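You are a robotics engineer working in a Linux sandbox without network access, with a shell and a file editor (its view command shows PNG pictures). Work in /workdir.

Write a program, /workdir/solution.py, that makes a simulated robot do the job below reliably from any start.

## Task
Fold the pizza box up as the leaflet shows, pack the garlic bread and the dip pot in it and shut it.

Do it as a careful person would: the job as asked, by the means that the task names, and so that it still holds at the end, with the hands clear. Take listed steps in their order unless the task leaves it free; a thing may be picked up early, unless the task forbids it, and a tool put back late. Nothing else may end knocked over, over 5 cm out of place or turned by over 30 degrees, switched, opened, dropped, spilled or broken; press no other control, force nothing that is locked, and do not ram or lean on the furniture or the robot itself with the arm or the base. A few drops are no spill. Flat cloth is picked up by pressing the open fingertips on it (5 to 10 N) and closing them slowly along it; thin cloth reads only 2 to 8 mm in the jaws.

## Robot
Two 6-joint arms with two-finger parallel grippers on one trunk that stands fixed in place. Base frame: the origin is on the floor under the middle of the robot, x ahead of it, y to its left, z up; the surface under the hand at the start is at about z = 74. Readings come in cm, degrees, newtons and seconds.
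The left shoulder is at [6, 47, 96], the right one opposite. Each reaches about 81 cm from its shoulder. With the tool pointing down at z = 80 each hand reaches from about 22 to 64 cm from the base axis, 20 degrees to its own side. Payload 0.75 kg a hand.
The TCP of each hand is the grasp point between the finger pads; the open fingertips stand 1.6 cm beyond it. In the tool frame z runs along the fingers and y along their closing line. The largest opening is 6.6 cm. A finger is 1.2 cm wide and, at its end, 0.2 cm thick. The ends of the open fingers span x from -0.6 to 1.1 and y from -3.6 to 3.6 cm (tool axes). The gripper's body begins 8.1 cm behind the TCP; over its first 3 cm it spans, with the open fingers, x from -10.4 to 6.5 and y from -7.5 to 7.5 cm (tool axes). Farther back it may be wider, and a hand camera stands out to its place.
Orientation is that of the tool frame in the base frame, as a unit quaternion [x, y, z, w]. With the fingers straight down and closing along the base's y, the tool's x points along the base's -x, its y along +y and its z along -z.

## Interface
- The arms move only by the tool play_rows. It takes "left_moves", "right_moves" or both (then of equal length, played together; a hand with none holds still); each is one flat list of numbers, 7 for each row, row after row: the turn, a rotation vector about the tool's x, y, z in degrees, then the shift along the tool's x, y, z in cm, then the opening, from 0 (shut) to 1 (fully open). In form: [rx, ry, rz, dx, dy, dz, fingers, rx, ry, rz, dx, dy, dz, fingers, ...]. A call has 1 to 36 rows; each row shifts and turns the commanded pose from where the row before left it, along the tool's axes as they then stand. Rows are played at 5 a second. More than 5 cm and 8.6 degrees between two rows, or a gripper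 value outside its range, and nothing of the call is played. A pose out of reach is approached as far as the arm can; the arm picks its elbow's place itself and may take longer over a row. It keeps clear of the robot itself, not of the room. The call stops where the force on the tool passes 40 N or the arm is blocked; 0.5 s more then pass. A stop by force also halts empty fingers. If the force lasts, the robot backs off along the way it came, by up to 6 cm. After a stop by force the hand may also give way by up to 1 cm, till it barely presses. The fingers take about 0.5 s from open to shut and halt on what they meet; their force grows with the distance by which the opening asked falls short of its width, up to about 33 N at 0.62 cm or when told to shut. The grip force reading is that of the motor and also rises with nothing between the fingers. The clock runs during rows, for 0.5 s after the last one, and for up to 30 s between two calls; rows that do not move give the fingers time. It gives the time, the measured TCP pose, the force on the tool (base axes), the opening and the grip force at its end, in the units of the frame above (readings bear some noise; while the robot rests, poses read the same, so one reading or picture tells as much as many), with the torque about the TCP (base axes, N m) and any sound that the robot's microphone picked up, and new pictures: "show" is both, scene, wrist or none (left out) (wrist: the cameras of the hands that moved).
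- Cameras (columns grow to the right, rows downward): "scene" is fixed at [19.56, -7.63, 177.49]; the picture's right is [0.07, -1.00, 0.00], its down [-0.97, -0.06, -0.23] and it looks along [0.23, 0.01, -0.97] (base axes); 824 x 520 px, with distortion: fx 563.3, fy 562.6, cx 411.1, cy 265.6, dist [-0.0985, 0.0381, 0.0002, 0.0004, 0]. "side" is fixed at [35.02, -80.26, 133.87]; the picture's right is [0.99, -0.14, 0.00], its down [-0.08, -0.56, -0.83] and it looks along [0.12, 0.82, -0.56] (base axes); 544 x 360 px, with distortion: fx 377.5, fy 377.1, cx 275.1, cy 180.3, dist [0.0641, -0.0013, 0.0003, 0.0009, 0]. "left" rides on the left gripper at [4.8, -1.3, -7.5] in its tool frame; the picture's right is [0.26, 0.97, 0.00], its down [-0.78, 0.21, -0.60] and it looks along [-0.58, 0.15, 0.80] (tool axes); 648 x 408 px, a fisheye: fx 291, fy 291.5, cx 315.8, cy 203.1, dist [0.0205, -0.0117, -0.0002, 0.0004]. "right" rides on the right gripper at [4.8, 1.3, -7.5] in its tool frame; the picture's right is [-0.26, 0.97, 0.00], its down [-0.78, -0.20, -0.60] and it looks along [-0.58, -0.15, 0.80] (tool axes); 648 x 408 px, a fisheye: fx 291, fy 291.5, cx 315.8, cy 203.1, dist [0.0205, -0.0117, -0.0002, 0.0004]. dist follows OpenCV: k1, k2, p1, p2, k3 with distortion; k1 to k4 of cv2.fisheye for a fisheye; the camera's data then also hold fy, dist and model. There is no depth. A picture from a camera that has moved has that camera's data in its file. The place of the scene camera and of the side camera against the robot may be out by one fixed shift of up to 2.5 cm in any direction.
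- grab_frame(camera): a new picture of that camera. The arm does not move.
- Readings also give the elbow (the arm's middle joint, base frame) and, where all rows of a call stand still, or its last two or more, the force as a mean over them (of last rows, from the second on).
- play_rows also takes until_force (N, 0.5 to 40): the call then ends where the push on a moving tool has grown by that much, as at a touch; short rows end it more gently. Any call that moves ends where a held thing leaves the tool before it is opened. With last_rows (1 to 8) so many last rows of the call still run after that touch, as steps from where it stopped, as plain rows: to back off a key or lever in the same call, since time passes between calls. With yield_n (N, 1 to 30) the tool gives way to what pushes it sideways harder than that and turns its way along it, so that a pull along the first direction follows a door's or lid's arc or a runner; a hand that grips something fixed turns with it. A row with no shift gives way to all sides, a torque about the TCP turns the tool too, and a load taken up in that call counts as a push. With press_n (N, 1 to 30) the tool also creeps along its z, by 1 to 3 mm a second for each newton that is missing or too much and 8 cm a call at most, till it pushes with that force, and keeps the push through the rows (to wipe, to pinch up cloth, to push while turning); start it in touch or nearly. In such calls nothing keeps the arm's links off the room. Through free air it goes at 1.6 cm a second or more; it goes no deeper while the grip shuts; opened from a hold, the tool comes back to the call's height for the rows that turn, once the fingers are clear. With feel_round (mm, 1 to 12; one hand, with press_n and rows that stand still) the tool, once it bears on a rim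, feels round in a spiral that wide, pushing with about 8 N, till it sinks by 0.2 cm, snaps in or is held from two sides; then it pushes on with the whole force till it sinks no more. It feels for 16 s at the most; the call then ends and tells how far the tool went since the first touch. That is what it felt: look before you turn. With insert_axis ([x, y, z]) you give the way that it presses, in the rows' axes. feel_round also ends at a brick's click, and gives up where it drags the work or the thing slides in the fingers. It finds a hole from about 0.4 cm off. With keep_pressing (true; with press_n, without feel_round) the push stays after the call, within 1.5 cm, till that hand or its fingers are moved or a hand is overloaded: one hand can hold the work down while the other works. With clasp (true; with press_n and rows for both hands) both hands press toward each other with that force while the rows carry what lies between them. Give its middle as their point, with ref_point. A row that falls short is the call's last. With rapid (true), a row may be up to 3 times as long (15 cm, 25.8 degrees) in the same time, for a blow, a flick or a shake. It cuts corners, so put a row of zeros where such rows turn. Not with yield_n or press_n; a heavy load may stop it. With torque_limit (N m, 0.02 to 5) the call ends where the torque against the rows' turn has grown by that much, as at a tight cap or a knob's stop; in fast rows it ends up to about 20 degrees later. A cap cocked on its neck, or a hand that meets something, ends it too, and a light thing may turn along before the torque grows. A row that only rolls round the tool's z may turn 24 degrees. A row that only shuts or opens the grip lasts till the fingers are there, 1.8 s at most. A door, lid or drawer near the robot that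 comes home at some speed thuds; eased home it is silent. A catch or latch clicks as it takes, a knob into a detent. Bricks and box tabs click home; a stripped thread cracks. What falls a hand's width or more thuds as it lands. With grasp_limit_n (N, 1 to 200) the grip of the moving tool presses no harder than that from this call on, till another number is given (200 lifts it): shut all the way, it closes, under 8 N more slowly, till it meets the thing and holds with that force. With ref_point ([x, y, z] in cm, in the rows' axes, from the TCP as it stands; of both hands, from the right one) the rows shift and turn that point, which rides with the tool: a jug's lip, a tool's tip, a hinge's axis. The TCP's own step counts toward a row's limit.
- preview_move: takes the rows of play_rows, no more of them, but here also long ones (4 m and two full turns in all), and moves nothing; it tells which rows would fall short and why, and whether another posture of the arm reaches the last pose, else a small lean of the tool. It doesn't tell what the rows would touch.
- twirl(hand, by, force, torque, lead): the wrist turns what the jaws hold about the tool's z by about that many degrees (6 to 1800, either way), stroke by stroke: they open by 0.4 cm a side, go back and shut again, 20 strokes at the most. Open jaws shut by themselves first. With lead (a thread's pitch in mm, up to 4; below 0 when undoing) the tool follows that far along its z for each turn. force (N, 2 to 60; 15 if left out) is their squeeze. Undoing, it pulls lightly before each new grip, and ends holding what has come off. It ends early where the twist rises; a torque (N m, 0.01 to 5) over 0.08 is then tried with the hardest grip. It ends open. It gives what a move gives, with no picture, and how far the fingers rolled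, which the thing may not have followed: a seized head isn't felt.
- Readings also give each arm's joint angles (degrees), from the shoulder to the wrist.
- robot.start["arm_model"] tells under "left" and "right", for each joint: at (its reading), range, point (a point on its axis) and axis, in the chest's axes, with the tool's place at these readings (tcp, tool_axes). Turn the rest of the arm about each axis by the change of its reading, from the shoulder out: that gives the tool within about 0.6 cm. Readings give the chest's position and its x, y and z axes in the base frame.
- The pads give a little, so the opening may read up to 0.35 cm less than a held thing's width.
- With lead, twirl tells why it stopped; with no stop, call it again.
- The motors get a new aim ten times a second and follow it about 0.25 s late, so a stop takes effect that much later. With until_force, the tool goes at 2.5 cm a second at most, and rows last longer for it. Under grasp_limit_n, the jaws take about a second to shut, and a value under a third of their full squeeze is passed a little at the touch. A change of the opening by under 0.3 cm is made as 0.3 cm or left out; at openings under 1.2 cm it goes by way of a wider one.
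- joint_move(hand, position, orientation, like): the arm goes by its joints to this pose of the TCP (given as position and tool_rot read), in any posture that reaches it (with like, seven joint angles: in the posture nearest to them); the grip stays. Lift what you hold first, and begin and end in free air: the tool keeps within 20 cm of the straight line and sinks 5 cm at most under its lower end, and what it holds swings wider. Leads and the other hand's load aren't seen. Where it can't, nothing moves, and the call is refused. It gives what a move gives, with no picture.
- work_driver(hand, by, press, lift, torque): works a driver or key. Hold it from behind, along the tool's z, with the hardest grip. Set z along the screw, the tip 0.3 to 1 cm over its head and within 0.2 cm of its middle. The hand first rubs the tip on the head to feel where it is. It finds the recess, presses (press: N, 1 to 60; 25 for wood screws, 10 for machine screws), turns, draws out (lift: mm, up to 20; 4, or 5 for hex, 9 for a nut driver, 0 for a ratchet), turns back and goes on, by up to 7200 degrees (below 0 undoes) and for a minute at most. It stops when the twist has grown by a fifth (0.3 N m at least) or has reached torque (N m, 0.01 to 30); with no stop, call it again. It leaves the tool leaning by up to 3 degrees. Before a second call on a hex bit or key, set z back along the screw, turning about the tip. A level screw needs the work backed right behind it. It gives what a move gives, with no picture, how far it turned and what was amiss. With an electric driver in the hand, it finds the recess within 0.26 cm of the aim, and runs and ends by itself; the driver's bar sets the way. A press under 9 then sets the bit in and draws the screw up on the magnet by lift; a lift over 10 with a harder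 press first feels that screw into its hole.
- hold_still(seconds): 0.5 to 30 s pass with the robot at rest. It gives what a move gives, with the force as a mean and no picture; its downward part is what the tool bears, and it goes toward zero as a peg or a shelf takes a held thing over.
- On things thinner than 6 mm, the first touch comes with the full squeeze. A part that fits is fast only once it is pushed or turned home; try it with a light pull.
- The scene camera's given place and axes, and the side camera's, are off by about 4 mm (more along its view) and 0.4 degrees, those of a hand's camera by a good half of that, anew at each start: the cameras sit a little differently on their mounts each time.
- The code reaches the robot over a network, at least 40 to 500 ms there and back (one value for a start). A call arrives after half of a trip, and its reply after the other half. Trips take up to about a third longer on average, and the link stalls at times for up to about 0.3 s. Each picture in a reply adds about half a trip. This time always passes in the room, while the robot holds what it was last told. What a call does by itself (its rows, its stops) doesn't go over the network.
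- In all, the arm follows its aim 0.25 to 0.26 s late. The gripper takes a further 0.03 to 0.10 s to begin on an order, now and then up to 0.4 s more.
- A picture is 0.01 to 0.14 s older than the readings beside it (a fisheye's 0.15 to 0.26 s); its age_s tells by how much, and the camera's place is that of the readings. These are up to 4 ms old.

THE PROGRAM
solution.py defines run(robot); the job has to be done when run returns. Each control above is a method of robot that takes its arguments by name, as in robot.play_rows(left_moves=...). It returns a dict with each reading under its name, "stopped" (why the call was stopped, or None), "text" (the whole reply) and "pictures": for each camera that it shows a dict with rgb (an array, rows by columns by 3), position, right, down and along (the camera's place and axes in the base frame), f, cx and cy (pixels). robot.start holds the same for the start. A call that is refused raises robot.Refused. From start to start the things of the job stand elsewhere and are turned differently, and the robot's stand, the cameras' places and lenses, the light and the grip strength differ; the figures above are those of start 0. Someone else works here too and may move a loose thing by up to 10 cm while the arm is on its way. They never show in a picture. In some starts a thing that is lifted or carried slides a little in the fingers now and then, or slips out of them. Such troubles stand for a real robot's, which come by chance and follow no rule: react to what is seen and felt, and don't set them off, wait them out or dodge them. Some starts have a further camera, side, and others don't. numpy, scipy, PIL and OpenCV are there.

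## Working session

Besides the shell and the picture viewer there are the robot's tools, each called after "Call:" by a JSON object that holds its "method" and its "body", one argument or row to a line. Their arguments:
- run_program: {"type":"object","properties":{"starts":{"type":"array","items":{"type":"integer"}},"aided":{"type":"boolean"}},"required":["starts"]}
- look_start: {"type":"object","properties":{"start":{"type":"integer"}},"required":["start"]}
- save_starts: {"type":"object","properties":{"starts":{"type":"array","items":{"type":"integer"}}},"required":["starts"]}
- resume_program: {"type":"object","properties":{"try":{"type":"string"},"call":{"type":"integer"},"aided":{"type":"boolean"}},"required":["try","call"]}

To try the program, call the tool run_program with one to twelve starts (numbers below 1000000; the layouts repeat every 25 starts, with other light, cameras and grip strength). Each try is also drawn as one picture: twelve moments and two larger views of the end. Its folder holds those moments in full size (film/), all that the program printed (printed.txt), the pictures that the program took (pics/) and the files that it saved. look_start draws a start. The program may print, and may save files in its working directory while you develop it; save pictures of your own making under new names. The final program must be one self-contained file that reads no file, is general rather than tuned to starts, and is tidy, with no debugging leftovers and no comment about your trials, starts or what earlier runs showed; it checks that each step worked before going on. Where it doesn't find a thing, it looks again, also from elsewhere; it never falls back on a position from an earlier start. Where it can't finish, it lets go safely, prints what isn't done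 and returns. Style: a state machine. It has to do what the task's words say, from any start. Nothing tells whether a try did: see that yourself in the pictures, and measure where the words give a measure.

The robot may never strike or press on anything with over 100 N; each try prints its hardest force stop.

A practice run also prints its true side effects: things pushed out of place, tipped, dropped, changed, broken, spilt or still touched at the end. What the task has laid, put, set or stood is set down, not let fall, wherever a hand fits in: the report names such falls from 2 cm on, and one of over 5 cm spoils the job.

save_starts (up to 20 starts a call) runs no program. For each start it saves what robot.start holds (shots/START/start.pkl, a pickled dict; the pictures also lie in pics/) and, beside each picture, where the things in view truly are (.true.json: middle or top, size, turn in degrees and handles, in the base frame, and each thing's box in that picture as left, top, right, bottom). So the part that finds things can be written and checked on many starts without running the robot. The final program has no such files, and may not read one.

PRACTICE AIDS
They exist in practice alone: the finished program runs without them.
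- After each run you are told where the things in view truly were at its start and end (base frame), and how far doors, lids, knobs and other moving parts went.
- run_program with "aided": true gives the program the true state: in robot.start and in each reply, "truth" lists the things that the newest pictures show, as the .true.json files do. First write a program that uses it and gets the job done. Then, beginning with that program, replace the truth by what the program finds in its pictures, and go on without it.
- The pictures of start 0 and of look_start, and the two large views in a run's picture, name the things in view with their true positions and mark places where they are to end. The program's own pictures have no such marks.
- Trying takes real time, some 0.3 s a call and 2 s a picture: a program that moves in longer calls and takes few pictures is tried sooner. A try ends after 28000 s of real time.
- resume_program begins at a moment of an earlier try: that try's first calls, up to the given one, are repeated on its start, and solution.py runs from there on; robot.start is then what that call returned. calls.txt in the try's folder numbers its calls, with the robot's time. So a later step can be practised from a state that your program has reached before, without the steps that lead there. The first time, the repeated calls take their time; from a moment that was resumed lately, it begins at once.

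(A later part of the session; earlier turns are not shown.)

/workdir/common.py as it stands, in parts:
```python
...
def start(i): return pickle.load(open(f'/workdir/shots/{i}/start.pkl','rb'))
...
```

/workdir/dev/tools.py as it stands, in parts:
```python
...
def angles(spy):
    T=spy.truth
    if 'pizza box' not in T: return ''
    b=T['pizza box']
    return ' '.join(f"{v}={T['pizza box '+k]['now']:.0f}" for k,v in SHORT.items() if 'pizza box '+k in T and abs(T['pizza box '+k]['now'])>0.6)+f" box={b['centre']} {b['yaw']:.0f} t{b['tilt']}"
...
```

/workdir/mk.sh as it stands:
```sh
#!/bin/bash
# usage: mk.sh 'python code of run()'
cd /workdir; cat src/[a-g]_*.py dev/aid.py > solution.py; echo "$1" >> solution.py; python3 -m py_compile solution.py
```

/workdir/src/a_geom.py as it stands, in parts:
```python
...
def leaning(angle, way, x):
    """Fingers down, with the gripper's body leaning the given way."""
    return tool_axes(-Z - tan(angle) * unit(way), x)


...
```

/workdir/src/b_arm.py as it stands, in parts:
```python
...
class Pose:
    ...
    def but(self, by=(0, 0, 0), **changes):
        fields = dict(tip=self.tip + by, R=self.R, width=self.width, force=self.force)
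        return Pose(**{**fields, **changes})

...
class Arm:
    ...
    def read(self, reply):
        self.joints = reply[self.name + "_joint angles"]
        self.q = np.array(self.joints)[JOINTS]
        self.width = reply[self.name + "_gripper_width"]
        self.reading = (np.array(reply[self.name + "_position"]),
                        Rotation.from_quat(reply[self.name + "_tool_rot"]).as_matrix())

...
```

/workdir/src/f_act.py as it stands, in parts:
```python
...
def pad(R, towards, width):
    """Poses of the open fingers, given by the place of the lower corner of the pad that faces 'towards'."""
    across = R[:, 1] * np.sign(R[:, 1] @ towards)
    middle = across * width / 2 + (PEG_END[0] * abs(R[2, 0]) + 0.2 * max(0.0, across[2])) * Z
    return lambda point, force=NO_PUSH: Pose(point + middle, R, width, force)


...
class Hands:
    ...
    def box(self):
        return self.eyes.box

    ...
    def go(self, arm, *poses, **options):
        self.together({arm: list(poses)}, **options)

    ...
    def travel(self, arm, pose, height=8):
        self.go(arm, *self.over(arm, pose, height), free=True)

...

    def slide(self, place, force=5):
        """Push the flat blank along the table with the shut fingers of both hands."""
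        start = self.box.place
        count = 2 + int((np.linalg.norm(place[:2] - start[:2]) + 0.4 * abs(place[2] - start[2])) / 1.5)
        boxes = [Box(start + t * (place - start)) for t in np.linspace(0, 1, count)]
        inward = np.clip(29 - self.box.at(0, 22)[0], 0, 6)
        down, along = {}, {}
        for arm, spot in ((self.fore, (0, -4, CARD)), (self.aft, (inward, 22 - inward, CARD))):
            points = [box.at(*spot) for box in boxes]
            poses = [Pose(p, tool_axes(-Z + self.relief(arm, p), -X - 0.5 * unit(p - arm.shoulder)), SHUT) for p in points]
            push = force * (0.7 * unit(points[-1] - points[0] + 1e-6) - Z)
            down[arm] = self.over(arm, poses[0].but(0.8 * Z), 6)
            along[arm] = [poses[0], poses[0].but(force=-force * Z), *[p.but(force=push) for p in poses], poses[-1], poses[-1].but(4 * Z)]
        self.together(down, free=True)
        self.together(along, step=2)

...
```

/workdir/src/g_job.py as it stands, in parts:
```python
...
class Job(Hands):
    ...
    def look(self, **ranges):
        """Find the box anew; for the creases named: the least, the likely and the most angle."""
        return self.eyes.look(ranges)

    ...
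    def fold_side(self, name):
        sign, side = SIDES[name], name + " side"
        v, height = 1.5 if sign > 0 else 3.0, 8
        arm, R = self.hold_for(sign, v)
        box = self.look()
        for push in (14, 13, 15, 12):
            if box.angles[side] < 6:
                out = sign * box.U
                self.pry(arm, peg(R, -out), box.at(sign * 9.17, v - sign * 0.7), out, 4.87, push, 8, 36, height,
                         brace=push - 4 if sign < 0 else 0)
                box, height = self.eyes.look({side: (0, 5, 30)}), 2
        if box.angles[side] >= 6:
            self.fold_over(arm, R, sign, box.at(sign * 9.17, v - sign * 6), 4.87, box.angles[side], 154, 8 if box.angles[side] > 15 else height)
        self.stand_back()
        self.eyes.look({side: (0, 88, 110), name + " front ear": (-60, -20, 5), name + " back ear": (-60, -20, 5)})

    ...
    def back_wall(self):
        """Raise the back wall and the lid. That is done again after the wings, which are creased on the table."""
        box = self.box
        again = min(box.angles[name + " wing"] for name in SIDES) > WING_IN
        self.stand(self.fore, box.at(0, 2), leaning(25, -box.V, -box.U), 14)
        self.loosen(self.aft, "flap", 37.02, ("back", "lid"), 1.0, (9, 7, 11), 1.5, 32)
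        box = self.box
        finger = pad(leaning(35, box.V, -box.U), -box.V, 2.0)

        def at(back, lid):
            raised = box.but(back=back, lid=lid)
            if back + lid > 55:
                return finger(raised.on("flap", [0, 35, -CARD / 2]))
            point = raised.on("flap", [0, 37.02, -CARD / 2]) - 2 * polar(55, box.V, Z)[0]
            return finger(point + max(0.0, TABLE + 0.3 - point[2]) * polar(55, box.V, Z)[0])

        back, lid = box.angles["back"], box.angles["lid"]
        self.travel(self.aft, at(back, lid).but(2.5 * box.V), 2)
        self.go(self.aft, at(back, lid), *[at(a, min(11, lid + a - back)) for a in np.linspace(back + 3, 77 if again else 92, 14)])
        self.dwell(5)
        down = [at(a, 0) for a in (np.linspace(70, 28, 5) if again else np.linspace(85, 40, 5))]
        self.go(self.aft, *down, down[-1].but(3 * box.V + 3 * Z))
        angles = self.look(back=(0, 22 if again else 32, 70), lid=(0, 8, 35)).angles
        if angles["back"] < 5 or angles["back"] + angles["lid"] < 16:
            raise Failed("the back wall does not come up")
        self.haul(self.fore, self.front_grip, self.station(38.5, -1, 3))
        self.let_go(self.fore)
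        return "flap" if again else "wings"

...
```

Call:
{"method": "run_program", "body": {
  "starts": [11,13,14,15],
  "aided": true
}}

```text
start 11: the program ran to its end; ended at 623 s after 406 calls; force stops 0; side effects: none; picture: runs/112_start11/film.png
truly, at the start (base frame, cm): pizza box middle [46.8, 3.8, 74.1], turned 158.0 degrees; garlic bread middle [38.9, 40.5, 75.2], turned -121.0 degrees; pizza box inside top [46.7, 3.7, 74.3], turned 158.0 degrees; dip pot middle [54.4, -34.0, 75.1], turned -36.0 degrees; pizza box right lid wing middle [27.9, -14.4, 74.1], turned to 0.0 degrees (shut 90.0, open 0.0); pizza box lid middle [37.8, -18.1, 74.1], turned to 0.0 degrees (shut 90.0, open 0.0); pizza box right front ear middle [40.7, 19.5, 74.1], turned to -0.0 degrees (shut 90.0, open 0.0); pizza box right back ear middle [31.5, -3.0, 74.1], turned to 0.0 degrees (shut 90.0, open 0.0); pizza box back wall middle [42.2, -7.4, 74.1], turned to -0.0 degrees (shut 90.0, open 0.0); pizza box right side middle [36.0, 8.2, 74.1], turned to 0.0 degrees (shut 90.0, open 0.0); pizza box lid flap middle [33.6, -28.5, 74.1], turned to 0.0 degrees (shut 90.0, open 0.0); pizza box left lid wing middle [47.5, -22.5, 74.1], turned to 0.0 degrees (shut 90.0, open 0.0); pizza box front wall middle [51.4, 15.1, 74.1], turned to -0.0 degrees (shut 90.0, open 0.0); pizza box wall top middle [52.4, 17.6, 74.1], turned to -0.0 degrees (shut 90.0, open 0.0); pizza box left back ear middle [53.0, -11.7, 74.1], turned to 0.0 degrees (shut 90.0, open 0.0); pizza box inner wall middle [53.5, 20.2, 74.1], turned to 0.0 degrees (shut 90.0, open 0.0)
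truly, at the end (base frame, cm): pizza box middle [34.4, -3.8, 74.1], turned -179.0 degrees; garlic bread middle [56.3, 49.4, 75.2], turned -179.0 degrees; pizza box inside top [34.4, -4.0, 74.3], turned -179.0 degrees; dip pot middle [56.8, -48.7, 75.1], turned -34.0 degrees; pizza box right lid wing middle [24.0, -27.6, 76.7], turned to 0.1 degrees (shut 90.0, open 0.0); pizza box lid middle [34.6, -27.2, 76.6], turned to 13.3 degrees (shut 90.0, open 0.0); pizza box lid flap middle [34.7, -38.1, 78.8], turned to -18.6 degrees (shut 90.0, open 0.0); pizza box right back ear middle [28.1, -13.2, 76.6], turned to 88.7 degrees (shut 90.0, open 0.0); pizza box back wall middle [34.5, -15.9, 74.2], turned to 1.4 degrees (shut 90.0, open 0.0); pizza box left lid wing middle [45.2, -27.4, 76.7], turned to 0.1 degrees (shut 90.0, open 0.0); pizza box wall top middle [34.2, 5.6, 79.1], turned to 84.7 degrees (shut 90.0, open 0.0); pizza box front wall middle [34.2, 5.9, 76.6], turned to 89.4 degrees (shut 90.0, open 0.0); pizza box left back ear middle [40.8, -13.2, 76.6], turned to 87.0 degrees (shut 90.0, open 0.0); pizza box inner wall middle [34.3, 5.2, 76.7], turned to 94.5 degrees (shut 90.0, open 0.0); pizza box right side middle [25.2, -3.9, 76.6], turned to 90.3 degrees (shut 90.0, open 0.0); pizza box left side middle [43.5, -3.7, 76.6], turned to 90.6 degrees (shut 90.0, open 0.0)
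truly, parts that move: pizza box right lid wing turns from 90 (shut) to 0 (open) degrees: 0 at the start, 0 to 0.1 on the way, 0.1 at the end; pizza box lid turns from 90 (shut) to 0 (open) degrees: 0 at the start, -0.9 to 13.4 on the way, 13.3 at the end; pizza box right front ear turns from 90 (shut) to 0 (open) degrees: -0 at the start, -35.1 to 146.9 on the way, 89.6 at the end; pizza box right back ear turns from 90 (shut) to 0 (open) degrees: 0 at the start, -33.9 to 151.2 on the way, 88.7 at the end; pizza box back wall turns from 90 (shut) to 0 (open) degrees: -0 at the start, -1.8 to 1.4 on the way, 1.4 at the end; pizza box right side turns from 90 (shut) to 0 (open) degrees: 0 at the start, 0 to 148.4 on the way, 90.3 at the end; pizza box lid flap turns from 90 (shut) to 0 (open) degrees: 0 at the start, -19.3 to 0.8 on the way, -18.6 at the end; pizza box left lid wing turns from 90 (shut) to 0 (open) degrees: 0 at the start, 0 to 0.1 on the way, 0.1 at the end
position 50 43,7,183 42,9,194 40,8,195 40,8,196 | 
sides 79 p4 p12 S p0 p0 S | ns=87 nfe=-16 nbe=-7 fs=91 ffe=-37 fbe=-37
ears 159 F F F F | nfe=86 nbe=89 ffe=84 fbe=87
hook 235 p7 S | front=10 top=71
front_wall 286  | front=89 top=85 inner=94 ffe=90
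back_wall 326 p4 | lid=12 flap=-19
back_wall: the back wall does not come up
back_wall 358  | 
back_wall: the back wall does not come up
back_wall 382  | 
back_wall: the back wall does not come up

start 13: the program ran to its end; ended at 943 s after 642 calls; force stops 0; side effects: none; picture: runs/112_start13/film.png
truly, at the start (base frame, cm): pizza box middle [40.4, -11.9, 74.1], turned 42.0 degrees; garlic bread middle [50.4, 32.1, 75.2], turned -12.0 degrees; pizza box inside top [40.3, -11.8, 74.3], turned 42.0 degrees; dip pot middle [24.2, -30.6, 75.1], turned 35.0 degrees; pizza box left side middle [31.8, -19.7, 74.1], turned to 0.0 degrees (shut 90.0, open 0.0); pizza box left front ear middle [40.1, -28.8, 74.1], turned to -0.0 degrees (shut 90.0, open 0.0); pizza box lid middle [24.5, 5.6, 74.1], turned to 0.0 degrees (shut 90.0, open 0.0); pizza box front wall middle [48.6, -20.9, 74.1], turned to -0.0 degrees (shut 90.0, open 0.0); pizza box wall top middle [50.4, -23.0, 74.1], turned to -0.0 degrees (shut 90.0, open 0.0); pizza box back wall middle [32.3, -3.0, 74.1], turned to -0.0 degrees (shut 90.0, open 0.0); pizza box left back ear middle [23.7, -10.8, 74.1], turned to 0.0 degrees (shut 90.0, open 0.0); pizza box right lid wing middle [32.1, 13.0, 74.1], turned to 0.0 degrees (shut 90.0, open 0.0); pizza box inner wall middle [52.3, -25.0, 74.1], turned to 0.0 degrees (shut 90.0, open 0.0); pizza box right back ear middle [40.9, 4.8, 74.1], turned to 0.0 degrees (shut 90.0, open 0.0); pizza box left lid wing middle [16.4, -1.3, 74.1], turned to 0.0 degrees (shut 90.0, open 0.0); pizza box lid flap middle [17.0, 13.9, 74.1], turned to 0.0 degrees (shut 90.0, open 0.0)
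truly, at the end (base frame, cm): pizza box middle [38.2, -9.1, 74.2], turned -18.0 degrees; garlic bread middle [56.4, 49.7, 75.2], turned 1.0 degrees; pizza box inside top [38.3, -8.9, 74.3], turned -18.0 degrees; dip pot middle [56.7, -49.0, 75.1], turned -116.0 degrees; pizza box inner wall middle [32.8, -25.9, 74.2], turned to -0.0 degrees (shut 90.0, open 0.0); pizza box wall top middle [33.6, -23.3, 74.2], turned to -0.0 degrees (shut 90.0, open 0.0); pizza box left front ear middle [23.4, -17.1, 74.6], turned to -0.0 degrees (shut 90.0, open 0.0); pizza box front wall middle [34.5, -20.6, 74.2], turned to 0.0 degrees (shut 90.0, open 0.0); pizza box left lid wing middle [35.6, 17.1, 74.2], turned to 0.0 degrees (shut 90.0, open 0.0); pizza box right front ear middle [45.0, -23.5, 76.6], turned to -37.2 degrees (shut 90.0, open 0.0); pizza box left side middle [27.2, -5.5, 74.6], turned to 9.9 degrees (shut 90.0, open 0.0); pizza box right side middle [46.9, -11.9, 76.6], turned to 91.1 degrees (shut 90.0, open 0.0); pizza box lid flap middle [49.1, 24.1, 74.2], turned to 0.0 degrees (shut 90.0, open 0.0); pizza box left back ear middle [31.0, 6.0, 74.6], turned to 1.1 degrees (shut 90.0, open 0.0); pizza box lid middle [45.6, 13.5, 74.2], turned to -0.0 degrees (shut 90.0, open 0.0); pizza box back wall middle [42.0, 2.4, 74.2], turned to 0.0 degrees (shut 90.0, open 0.0)
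truly, parts that move: pizza box left side turns from 90 (shut) to 0 (open) degrees: 0 at the start, 0 to 10.8 on the way, 9.9 at the end; pizza box left front ear turns from 90 (shut) to 0 (open) degrees: -0 at the start, -0 to -0 on the way, -0 at the end; pizza box lid turns from 90 (shut) to 0 (open) degrees: 0 at the start, 0 to 0 on the way, -0 at the end; pizza box front wall turns from 90 (shut) to 0 (open) degrees: -0 at the start, -0 to 0.1 on the way, 0 at the end; pizza box wall top turns from 90 (shut) to 0 (open) degrees: -0 at the start, -0 to -0 on the way, -0 at the end; pizza box back wall turns from 90 (shut) to 0 (open) degrees: -0 at the start, -0 to -0 on the way, 0 at the end; pizza box left back ear turns from 90 (shut) to 0 (open) degrees: 0 at the start, 0 to 1.3 on the way, 1.1 at the end; pizza box right lid wing turns from 90 (shut) to 0 (open) degrees: 0 at the start, 0 to 0.1 on the way, 0.1 at the end
position 54 43,-11,25 44,-10,6 43,-10,-8 42,-9,-11 42,-9,-12 42,-9,-13 41,-9,-13 | 
position: the blank does not slide into reach
position 105 41,-9,-14 41,-9,-14 41,-9,-14 41,-9,-15 40,-9,-16 40,-8,-16 | 
  ? 310 fold_side [-0.1 0.2 -0.1] nfe=0-8
  ? 314 slide_to [-0.1 0.2 -0.1] nfe=0-8
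  ? 320 slide_to [-0.0 0.2 -0.0] nfe=0-8
sides 146 p2 p12 S p0 p0 S S S S S 39,-9,-18 S | ns=11 fs=91 ffe=-37 fbe=-37
sides: the near side does not come up
sides 346 S 39,-9,-18 S S S S 39,-9,-18 S | 
sides: the near side does not come up
  ? 584 fold_side [0.0 0.1 0.1] nfe=0-10
  ? 588 slide_to [0.0 0.1 0.1] nfe=0-9
  ? 595 fold_side [-0.0 0.1 0.1] nfe=0-9
  ? 606 fold_side [-0.1 0.1 -0.0] nfe=0-9
  ? 610 slide_to [-0.1 0.1 -0.0] nfe=0-9
  ? 616 slide_to [-0.1 0.1 -0.0] nfe=0-9
  ? 624 fold_side [-0.0 0.1 -0.1] nfe=0-9
sides 491 S S 39,-9,-18 S S S 39,-9,-18 S | 
sides: the near side does not come up

start 14: the program ran to its end; ended at 711 s after 410 calls; force stops 0; side effects: none; picture: runs/112_start14/film.png
truly, at the start (base frame, cm): pizza box middle [47.8, 3.8, 74.1], turned -176.0 degrees; garlic bread middle [52.0, 37.2, 75.2], turned 28.0 degrees; pizza box inside top [47.8, 3.6, 74.3], turned -176.0 degrees; dip pot middle [44.2, -41.0, 75.1], turned 46.0 degrees; pizza box right back ear middle [37.0, -9.0, 74.1], turned to 0.0 degrees (shut 90.0, open 0.0); pizza box right lid wing middle [38.8, -20.9, 74.1], turned to 0.0 degrees (shut 90.0, open 0.0); pizza box right side middle [36.2, 3.0, 74.1], turned to 0.0 degrees (shut 90.0, open 0.0); pizza box back wall middle [48.6, -8.3, 74.1], turned to -0.0 degrees (shut 90.0, open 0.0); pizza box lid middle [49.4, -19.9, 74.1], turned to 0.0 degrees (shut 90.0, open 0.0); pizza box right front ear middle [35.4, 15.2, 74.1], turned to -0.0 degrees (shut 90.0, open 0.0); pizza box lid flap middle [50.1, -31.0, 74.1], turned to 0.0 degrees (shut 90.0, open 0.0); pizza box left back ear middle [60.2, -7.4, 74.1], turned to 0.0 degrees (shut 90.0, open 0.0); pizza box front wall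 middle [46.9, 15.9, 74.1], turned to -0.0 degrees (shut 90.0, open 0.0); pizza box left lid wing middle [60.0, -19.5, 74.1], turned to 0.0 degrees (shut 90.0, open 0.0); pizza box wall top middle [46.8, 18.7, 74.1], turned to -0.0 degrees (shut 90.0, open 0.0); pizza box inner wall middle [46.6, 21.4, 74.1], turned to 0.0 degrees (shut 90.0, open 0.0)
truly, at the end (base frame, cm): pizza box middle [34.6, -3.8, 74.1], turned -179.0 degrees; garlic bread middle [56.9, 49.7, 75.2], turned 0.0 degrees; pizza box inside top [34.6, -4.0, 74.3], turned -179.0 degrees; dip pot middle [57.7, -48.8, 75.1], turned 46.0 degrees; pizza box right lid wing middle [24.3, -27.8, 76.2], turned to 0.0 degrees (shut 90.0, open 0.0); pizza box lid middle [34.9, -27.3, 76.1], turned to 12.4 degrees (shut 90.0, open 0.0); pizza box lid flap middle [35.1, -38.2, 77.8], turned to -20.9 degrees (shut 90.0, open 0.0); pizza box right back ear middle [28.3, -13.3, 76.7], turned to 89.0 degrees (shut 90.0, open 0.0); pizza box back wall middle [34.8, -15.9, 74.2], turned to 0.0 degrees (shut 90.0, open 0.0); pizza box left lid wing middle [45.6, -27.5, 76.2], turned to 0.1 degrees (shut 90.0, open 0.0); pizza box wall top middle [34.5, 5.5, 79.1], turned to 82.2 degrees (shut 90.0, open 0.0); pizza box front wall middle [34.5, 5.9, 76.6], turned to 89.5 degrees (shut 90.0, open 0.0); pizza box left back ear middle [41.2, -13.1, 76.6], turned to 88.4 degrees (shut 90.0, open 0.0); pizza box inner wall middle [34.5, 5.2, 76.7], turned to 96.9 degrees (shut 90.0, open 0.0); pizza box right side middle [25.4, -3.9, 76.6], turned to 88.9 degrees (shut 90.0, open 0.0); pizza box left side middle [43.8, -3.7, 76.6], turned to 90.1 degrees (shut 90.0, open 0.0)
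truly, parts that move: pizza box right back ear turns from 90 (shut) to 0 (open) degrees: 0 at the start, -29.1 to 151.3 on the way, 89 at the end; pizza box right lid wing turns from 90 (shut) to 0 (open) degrees: 0 at the start, 0 to 0.1 on the way, 0 at the end; pizza box right side turns from 90 (shut) to 0 (open) degrees: 0 at the start, 0 to 147.4 on the way, 88.9 at the end; pizza box back wall turns from 90 (shut) to 0 (open) degrees: -0 at the start, -1 to 1.9 on the way, 0 at the end; pizza box lid turns from 90 (shut) to 0 (open) degrees: 0 at the start, -0.3 to 12.4 on the way, 12.4 at the end; pizza box right front ear turns from 90 (shut) to 0 (open) degrees: -0 at the start, -31 to 145.4 on the way, 89.6 at the end; pizza box lid flap turns from 90 (shut) to 0 (open) degrees: 0 at the start, -22 to 0.7 on the way, -20.9 at the end; pizza box left back ear turns from 90 (shut) to 0 (open) degrees: 0 at the start, -72.1 to 150.3 on the way, 88.4 at the end
position 53 42,8,194 40,8,197 | 
sides 70 p3 p12 S p0 p0 p0 S | ns=86 nfe=-14 nbe=-7 fs=92 ffe=-37 fbe=-37
ears 160 F F F F | nfe=86 nbe=89 ffe=82 fbe=89
hook 236 p7 S | front=9 top=66 inner=5
front_wall 291  | front=90 top=82 inner=97 ffe=90
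  ? 353 back_wall [0.0 0.1 -0.5] flap=-21+21
back_wall 330 p4 | lid=11 flap=-21
back_wall: the back wall does not come up
  ? 362 recover [-0.2 0.1 -0.0] flap=-21+21
  ? 369 loosen [-0.1 0.0 0.2] flap=-21+20
back_wall 362  | 
back_wall: the back wall does not come up
  ? 386 recover [-0.1 0.0 -0.2] lid=12-8
  ? 393 loosen [-0.1 0.0 -0.0] lid=12-8
back_wall 386  | 
back_wall: the back wall does not come up

start 15: the program ran to its end; ended at 896 s after 546 calls; force stops 0; side effects: none; picture: runs/112_start15/film.png
truly, at the start (base frame, cm): pizza box middle [36.7, 4.7, 74.1], turned 170.0 degrees; garlic bread middle [45.7, 52.6, 75.2], turned 23.0 degrees; pizza box inside top [36.7, 4.6, 74.3], turned 170.0 degrees; dip pot middle [49.5, -28.6, 75.1], turned 8.0 degrees; pizza box back wall middle [34.5, -7.2, 74.1], turned to -0.0 degrees (shut 90.0, open 0.0); pizza box left back ear middle [45.9, -9.2, 74.1], turned to 0.0 degrees (shut 90.0, open 0.0); pizza box lid middle [32.4, -18.6, 74.1], turned to 0.0 degrees (shut 90.0, open 0.0); pizza box right back ear middle [23.1, -5.0, 74.1], turned to 0.0 degrees (shut 90.0, open 0.0); pizza box left lid wing middle [42.8, -20.8, 74.1], turned to 0.0 degrees (shut 90.0, open 0.0); pizza box right lid wing middle [21.9, -17.0, 74.1], turned to 0.0 degrees (shut 90.0, open 0.0); pizza box left side middle [48.1, 2.6, 74.1], turned to 0.0 degrees (shut 90.0, open 0.0); pizza box right side middle [25.3, 6.8, 74.1], turned to 0.0 degrees (shut 90.0, open 0.0); pizza box inner wall middle [39.9, 22.1, 74.1], turned to 0.0 degrees (shut 90.0, open 0.0); pizza box lid flap middle [30.4, -29.6, 74.1], turned to 0.0 degrees (shut 90.0, open 0.0); pizza box wall top middle [39.4, 19.4, 74.1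], turned to -0.0 degrees (shut 90.0, open 0.0); pizza box front wall middle [38.9, 16.7, 74.1], turned to -0.0 degrees (shut 90.0, open 0.0)
truly, at the end (base frame, cm): pizza box middle [38.1, 1.6, 74.1], turned 177.0 degrees; pizza box inside top [38.1, 1.5, 74.3], turned 177.0 degrees; pizza box wall top middle [38.6, 11.0, 79.0], turned to 92.4 degrees (shut 90.0, open 0.0); pizza box front wall middle [38.6, 11.3, 76.6], turned to 89.5 degrees (shut 90.0, open 0.0); pizza box inner wall middle [38.6, 10.6, 76.6], turned to 87.7 degrees (shut 90.0, open 0.0); pizza box lid flap middle [38.6, 10.2, 76.4], turned to 84.4 degrees (shut 90.0, open 0.0); pizza box right side middle [28.9, 2.2, 76.6], turned to 89.6 degrees (shut 90.0, open 0.0); pizza box back wall middle [37.6, -8.1, 76.6], turned to 87.8 degrees (shut 90.0, open 0.0); pizza box right lid wing middle [29.8, 1.7, 76.8], turned to 100.9 degrees (shut 90.0, open 0.0); pizza box lid middle [38.1, 1.0, 78.7], turned to 94.3 degrees (shut 90.0, open 0.0); pizza box left side middle [47.2, 1.1, 76.6], turned to 90.5 degrees (shut 90.0, open 0.0)
truly, parts that move: pizza box back wall turns from 90 (shut) to 0 (open) degrees: -0 at the start, -2 to 90.5 on the way, 87.8 at the end; pizza box left back ear turns from 90 (shut) to 0 (open) degrees: 0 at the start, -69.1 to 150.3 on the way, 90 at the end; pizza box lid turns from 90 (shut) to 0 (open) degrees: 0 at the start, -1 to 94.3 on the way, 94.3 at the end; pizza box right back ear turns from 90 (shut) to 0 (open) degrees: 0 at the start, -28.9 to 149.9 on the way, 89.4 at the end; pizza box left lid wing turns from 90 (shut) to 0 (open) degrees: 0 at the start, 0 to 172 on the way, 101.7 at the end; pizza box right lid wing turns from 90 (shut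) to 0 (open) degrees: 0 at the start, 0 to 172 on the way, 100.9 at the end; pizza box left side turns from 90 (shut) to 0 (open) degrees: 0 at the start, 0 to 158.2 on the way, 90.5 at the end; pizza box right side turns from 90 (shut) to 0 (open) degrees: 0 at the start, 0 to 148 on the way, 89.6 at the end
position 38 39,8,185 40,8,190 40,8,194 | 
sides 61 p9 S p0 p0 p0 S | ns=87 nfe=-15 nbe=-10 fs=90 ffe=-33 fbe=-33
ears 141 F F F F | nfe=87 nbe=88 ffe=84 fbe=88
hook 217 p9 S | front=11 top=71
front_wall 270  | front=90 top=83 inner=96 ffe=90
back_wall 311 p3 | back=28
wings 338 F F | back=0 nw=46 fw=46
crease_wings 388 S S | top=90 inner=89 nw=102 fw=102
back_wall 432  | back=21
flap 451 F | back=14 flap=58
pack 466  | 
shut 506  | back=88 lid=94 flap=84
```

```bash
cd /workdir; cat sh.sh; ./sh.sh 112_start11 326 358; echo; ./sh.sh 112_start15 311 338; echo; ./sh.sh 112_start13 54 104 | grep -v LOOK | cut -c1-150 | head -20; ./sh.sh 112_start13 180 250 | cut -c1-150
```

```text
#!/bin/bash
# sh.sh RUN FROM TO : lines of detail.txt between two calls, without the idle ones
awk -v a=$2 -v b=$3 '{n=($1+0>0)?$1+0:(($2+0>0)?$2+0:$3+0)} n>=a && n<=b' /workdir/runs/$1*/detail.txt | grep -v -E '^[0-9]+ [a-z_]+  @|^CKPT' | sed -e 's/\[ */[/g; s/  */ /g; s/\. / /g; s/\.\]/]/g; s/-0 /0 /g' | cut -c1-170
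326 LOOK front_wall [-0.07 -0.08 -0.2] top=85+3
328 stand l[0 0 -0.1] F24 d53p40 @34.3,-5.0,180
333 LOOK loosen [-0.04 -0.05 -0.2] 
335 meet r[-0.1 0.1 0.1] F24 d29p29 w3.1 l[0 0 0] F21 d53p40 @34.3,-5.0,180
336 meet r[0.1 -0.1 0.1] F7 d29p28 w3.2 l[0 -0.1 0 ] F23 d53p40 @34.3,-5.0,180
337 pry r[0 -0.1 0 ] F12 d32p58 w3.1 l[0.1 -0.1 0 ] F23 d53p40 lid=4 @34.3,-4.9,180
341 LOOK loosen [0.07 -0.05 -0.5] 
343 back_wall r[0.1 0.2 -0.2] F17 d44p54 w2.0 lid=12 @34.5,-4.5,180
345 back_wall r[-0.1 0 -0.1] F10 d32p67 w2.0 flap=-19 @34.5,-4.5,181
349 LOOK back_wall [0.07 0.01 -0.5] flap=-19+18
352 recover l[0 0 0] F11 d53p40 r[0 -0.1 0.1] F8 d32p67 w2.0 @34.5,-4.5,181
353 recover l[-0.1 0.1 -0.2] F22 d51p42 r[-0.1 -0.3 -0.2] F11 d35p79 w2.0 @34.3,-4.1,181
358 LOOK recover [0.05 -0.03 -0.1] flap=-19+18

311 LOOK front_wall [-0.04 -0.06 -0.3] top=83+11
313 stand l[-0.3 0.3 0.1] F20 d53p40 @35.2,-3.8,180
318 LOOK loosen [-0.01 0.00 -0.3] top=83+11
320 meet r[-0.1 0.1 -0.1] F12 d30p29 w3.2 l[0 0 -0.1] F18 d53p40 @35.2,-3.8,180
321 meet r[0.1 0.7 0 ] F31 d30p28 w3.4 l[0 0 -0.1] F18 d53p40 @35.2,-3.8,180
322 pry r[0.1 -0.1 -0.1] F15 d33p57 w3.2 l[0 0 -0.1] F18 d53p40 lid=3 @35.2,-3.7,180
326 LOOK loosen [-0.03 -0.20 -0.2] top=83+10
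328 back_wall r[0.4 0.3 0.1] F15 d45p54 w2.0 back=85 lid=18 flap=2 @35.2,-3.7,180
329 dwelt back=87 lid=16 @35.2,-3.7,180
330 back_wall r[0.2 0 -0.2] F10 d34p66 w2.0 back=36 lid=5 @35.2,-3.7,180
334 LOOK back_wall [-0.02 -0.13 0.5] top=83+9 back=36+3 lid=5-3
336 haul l[-0.1 0.1 0 ] F6 d47p44 w0.9 top=85 lid=3 @35.0,-4.4,180
337 haul back=28 @38.2,0.4,177
338 let_go l[0.1 0.1 0.1] F9 d47p53 w3.0 inner=94 @38.2,0.3,177

60 slide r[0.3 -0.3 0.2] F10 d48p55 l[0 -0.1 0.3] F9 d48p44 @43.4,-10.7,25
66 slide r[0.2 0.1 0.1] F9 d48p53 l[0 -0.2 0.4] F9 d48p44 @43.9,-10.0,6
72 slide r[0.1 0 0 ] F10 d48p55 l[0.3 -0.3 0.3] F10 d48p37 @43.4,-10.0,-8
78 slide r[0.2 0.1 0.1] F10 d48p55 l[0.2 -0.1 0.4] F9 d48p41 @42.5,-9.0,-11
84 slide r[0.1 0.1 0.1] F10 d48p55 l[0.2 0 0.3] F10 d48p42 @41.9,-9.2,-12
90 slide r[0.1 0.1 0.2] F10 d48p55 l[0.2 -0.2 0.2] F10 d48p42 @41.6,-9.0,-13
96 slide r[0.2 0 0.1] F10 d47p54 l[0.3 -0.1 0.4] F9 d48p42 @41.3,-8.9,-13
99 recover l[0.3 -0.1 0.4] F10 d48p43 r[0.1 0 0.1] F9 d48p55 @41.3,-8.9,-13
100 recover l[0.4 -0.2 0.6] F16 d47p48 r[0.1 0.1 0 ] F10 d48p62 @41.3,-8.9,-13
184 LOOK fold_side [0.03 0.08 0.1] 
188 LOOK slide_to [0.03 0.08 0.1] 
190 stand r[0 0.1 0.2] F13 d51p51 @39.6,-7.8,-16
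195 LOOK fold_side [0.08 0.06 0.2] 
197 meet l[-0.2 0.2 -0.4] F12 d44p32 r[0.1 0 0 ] F24 d51p51 @39.6,-7.8,-16
198 meet l[-0.5 0 -0.2] F22 d45p34 r[0 -0.1 -0.1] F26 d51p51 @39.6,-7.8,-16
200 pry l[0.2 0 0 ] F18 d44p34 r[0.1 0 0 ] F29 d51p51 ns=1 @39.6,-7.8,-16
205 LOOK fold_side [-0.01 0.10 0.2] 
207 meet l[-0.1 0.1 -0.4] F15 d44p32 r[-0.1 0.1 0 ] F26 d51p51 @39.6,-7.8,-16
208 meet l[-0.3 -0.1 -0.1] F22 d45p34 r[-0.1 0.1 0 ] F25 d51p51 @39.6,-7.8,-16
210 pry l[0.3 0 -0.1] F19 d44p34 r[0 0 -0] F30 d51p51 ns=9 @39.6,-7.8,-16
215 LOOK fold_side [0.03 0.09 0.2] ns=9-3
217 meet l[-0.2 0.1 -0.3] F7 d41p31 r[0 0 0] F26 d51p51 @39.6,-7.8,-16
218 meet l[-0.4 -0.1 -0.1] F20 d42p32 r[0 0 0] F26 d51p51 @39.6,-7.8,-16
219 sweep l[0.2 0.8 -0.9] F7 d45p26 r[0 0 0] F27 d51p51 @39.6,-7.8,-16
221 sweep l[0.3 0 0 ] F18 d43p40 @39.6,-7.8,-16
226 LOOK fold_side [0.04 0.11 0.1] ns=10+5 nfe=0-4
230 LOOK slide_to [0.03 0.12 0.1] 
232 stand r[0 0.1 0.2] F23 d50p50 @39.3,-8.3,-16
237 LOOK fold_side [-0.02 0.11 -0.1] 
239 meet l[-0.2 0.2 -0.3] F7 d41p31 r[0 -0.1 -0.1] F25 d50p50 @39.3,-8.3,-16
240 meet l[-0.3 -0.1 -0.1] F22 d42p32 r[0 -0.2 -0.1] F25 d50p50 @39.3,-8.3,-16
241 sweep l[0 0.9 -1.4] F6 d45p25 r[0 -0.1 -0.1] F26 d50p50 @39.3,-8.3,-16
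243 sweep l[0 0.1 0.1] F19 d43p39 @39.3,-8.3,-16
248 LOOK fold_side [-0.04 0.14 0.0] ns=9+7 nfe=0-5 nbe=1-5
```

```bash
cd /workdir; ./sh.sh 112_start13 146 186 | cut -c1-150;  ./sh.sh 112_start15 95 141 | cut -c1-150
```

```text
150 LOOK slide_to [0.08 0.08 -0.0] 
152 stand l[0.2 -0.2 -0.1] F6 d53p28 @39.9,-8.5,-16
157 LOOK fold_side [0.05 0.08 0.0] 
159 meet r[0 -0.1 0.2] F29 d54p44 l[0 0.1 -0.1] F26 d53p28 @39.9,-8.5,-16
160 meet r[0.2 -0.1 0 ] F33 d53p42 l[0 0.1 -0.1] F25 d53p28 @39.9,-8.5,-16
161 pry r[-0.1 0 -0.1] F26 d54p48 l[0 0.1 -0.2] F24 d53p28 fs=2 @39.9,-8.5,-16
165 LOOK fold_side [0.07 0.06 0.1] 
167 meet r[0.1 0.3 0.2] F19 d54p43 l[0 0.1 -0.1] F23 d53p28 @39.9,-8.5,-16
168 meet r[0.2 -0.1 -0.1] F32 d53p42 l[0 0.1 -0.1] F25 d53p28 @39.9,-8.5,-16
169 pry r[-0.1 0 -0.2] F25 d54p48 l[0 0.1 -0.1] F23 d53p29 fs=12 @39.9,-8.5,-16
173 LOOK fold_side [0.07 0.06 0.1] 
175 meet r[0.2 0.1 0.2] F18 d52p50 l[0 0.1 -0.1] F22 d53p29 @39.9,-8.5,-16
176 meet r[0.3 -0.2 0 ] F23 d52p49 l[0 0.1 -0.1] F24 d53p29 @39.9,-8.5,-16
177 sweep r[0.5 0.1 0.5] F25 d46p40 l[0 0.1 -0.1] F22 d53p29 fs=141 ffe=-12 fbe=-12 @39.9,-8.6,-16
178 dwelt fs=159 ffe=-72 fbe=-72 @39.9,-8.6,-16
179 sweep r[-0.1 0 -0.1] F20 d50p51 fs=92 ffe=-37 fbe=-37 @39.9,-8.6,-16
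184 LOOK fold_side [0.03 0.08 0.1] 
95 LOOK slide_to [0.04 -0.01 -0.3] 
97 stand l[0.1 0.2 0.3] F24 d51p54 @39.5,7.6,195
102 LOOK fold_side [0.08 0.02 -0.4] 
104 meet r[0.1 0.2 0.2] F17 d44p30 l[0.1 -0.1 -0.1] F29 d51p55 @39.5,7.5,195
105 meet r[-0.6 0 -0.1] F27 d45p31 l[0.1 -0.1 -0.1] F27 d51p55 @39.5,7.5,195
107 pry r[0.4 0 0.2] F19 d44p32 l[-0.1 0 0 ] F29 d51p55 ns=2 @39.5,7.6,195
112 LOOK fold_side [0.05 -0.07 -0.3] 
114 meet r[0.1 0 0.1] F19 d44p30 l[0 0 0] F28 d51p55 @39.5,7.6,195
115 meet r[-0.6 -0.2 0.1] F32 d45p31 l[0 0 0] F27 d51p55 @39.5,7.6,195
117 pry r[0.3 0.2 0 ] F19 d44p31 l[0 -0.1 0 ] F26 d51p55 ns=8 @39.5,7.6,194
122 LOOK fold_side [0.06 -0.03 -0.2] ns=8-3
124 meet r[0.1 0 0.2] F16 d44p29 l[0 0 0] F27 d51p55 @39.5,7.6,194
125 meet r[-0.8 -0.3 0 ] F32 d45p31 l[0 0 0] F26 d51p55 @39.5,7.6,194
127 pry r[0.5 -0.1 0 ] F20 d44p32 l[-0.1 -0.1 0 ] F29 d51p56 ns=20 @39.5,7.6,194
132 LOOK fold_side [0.08 -0.02 -0.2] 
134 sweep r[0 0 0.3] F20 d44p22 l[0.2 -0.1 0 ] F27 d52p56 ns=146 nfe=-24 nbe=-25 @39.6,7.8,195
135 dwelt ns=148 nfe=-33 nbe=-29 @39.7,7.8,195
136 sweep r[0.3 0.2 0 ] F20 d43p35 ns=87 nfe=-15 nbe=-10 @39.7,7.8,195
141 LOOK fold_side [0.04 0.03 -0.3] 
```

```bash
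cd /workdir
python3 - <<'E'
s=open('src/g_job.py').read()
def rep(a,b):
    global s
    assert s.count(a)==1,a
    s=s.replace(a,b)
rep('''        for push in (14, 13, 15, 12):
            if box.angles[side] < 6:''','''        for push in (14, 13, 15, 14, 12):
            if box.angles[side] < 13:''')
rep("self.eyes.look({side: (0, 5, 30)}), 2","self.eyes.look({side: (0, 8, 40)}), 2")
rep('''        finger = pad(leaning(35, box.V, -box.U), -box.V, 2.0)

        def at(back, lid):
            raised = box.but(back=back, lid=lid)
''','''
        def at(back, lid, width=2.0):
            raised, finger = box.but(back=back, lid=lid), pad(leaning(35, box.V, -box.U), -box.V, width)
''')
rep('''        self.travel(self.aft, at(back, lid).but(2.5 * box.V), 2)
        self.go(self.aft, at(back, lid), *[''','''        self.travel(self.aft, at(back, lid, 5).but(2.5 * box.V), 2)
        self.go(self.aft, at(back, lid, 5), at(back, lid, 5), at(back + 1, lid, 3.5), *[''')
open('src/g_job.py','w').write(s)
s=open('src/f_act.py').read()
rep("def slide(self, place, force=5):","def slide(self, place, force=7):")
rep("along[arm] = [poses[0], poses[0].but(force=-force * Z), *[p.but(force=push) for p in poses], poses[-1], poses[-1].but(4 * Z)]",
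    "pushes = [p.but(force=push) for p in poses + poses[-1:] * 3]\n            along[arm] = [poses[0], *[poses[0].but(force=-force * Z)] * 3, *pushes, poses[-1], poses[-1].but(4 * Z)]")
rep("abs(place[2] - start[2])) / 1.5)","abs(place[2] - start[2])) / 1.0)")
open('src/f_act.py','w').write(s)
E
./mk.sh 'def run(robot):
 fresh(robot).run()'
```

```text
(no output)
```

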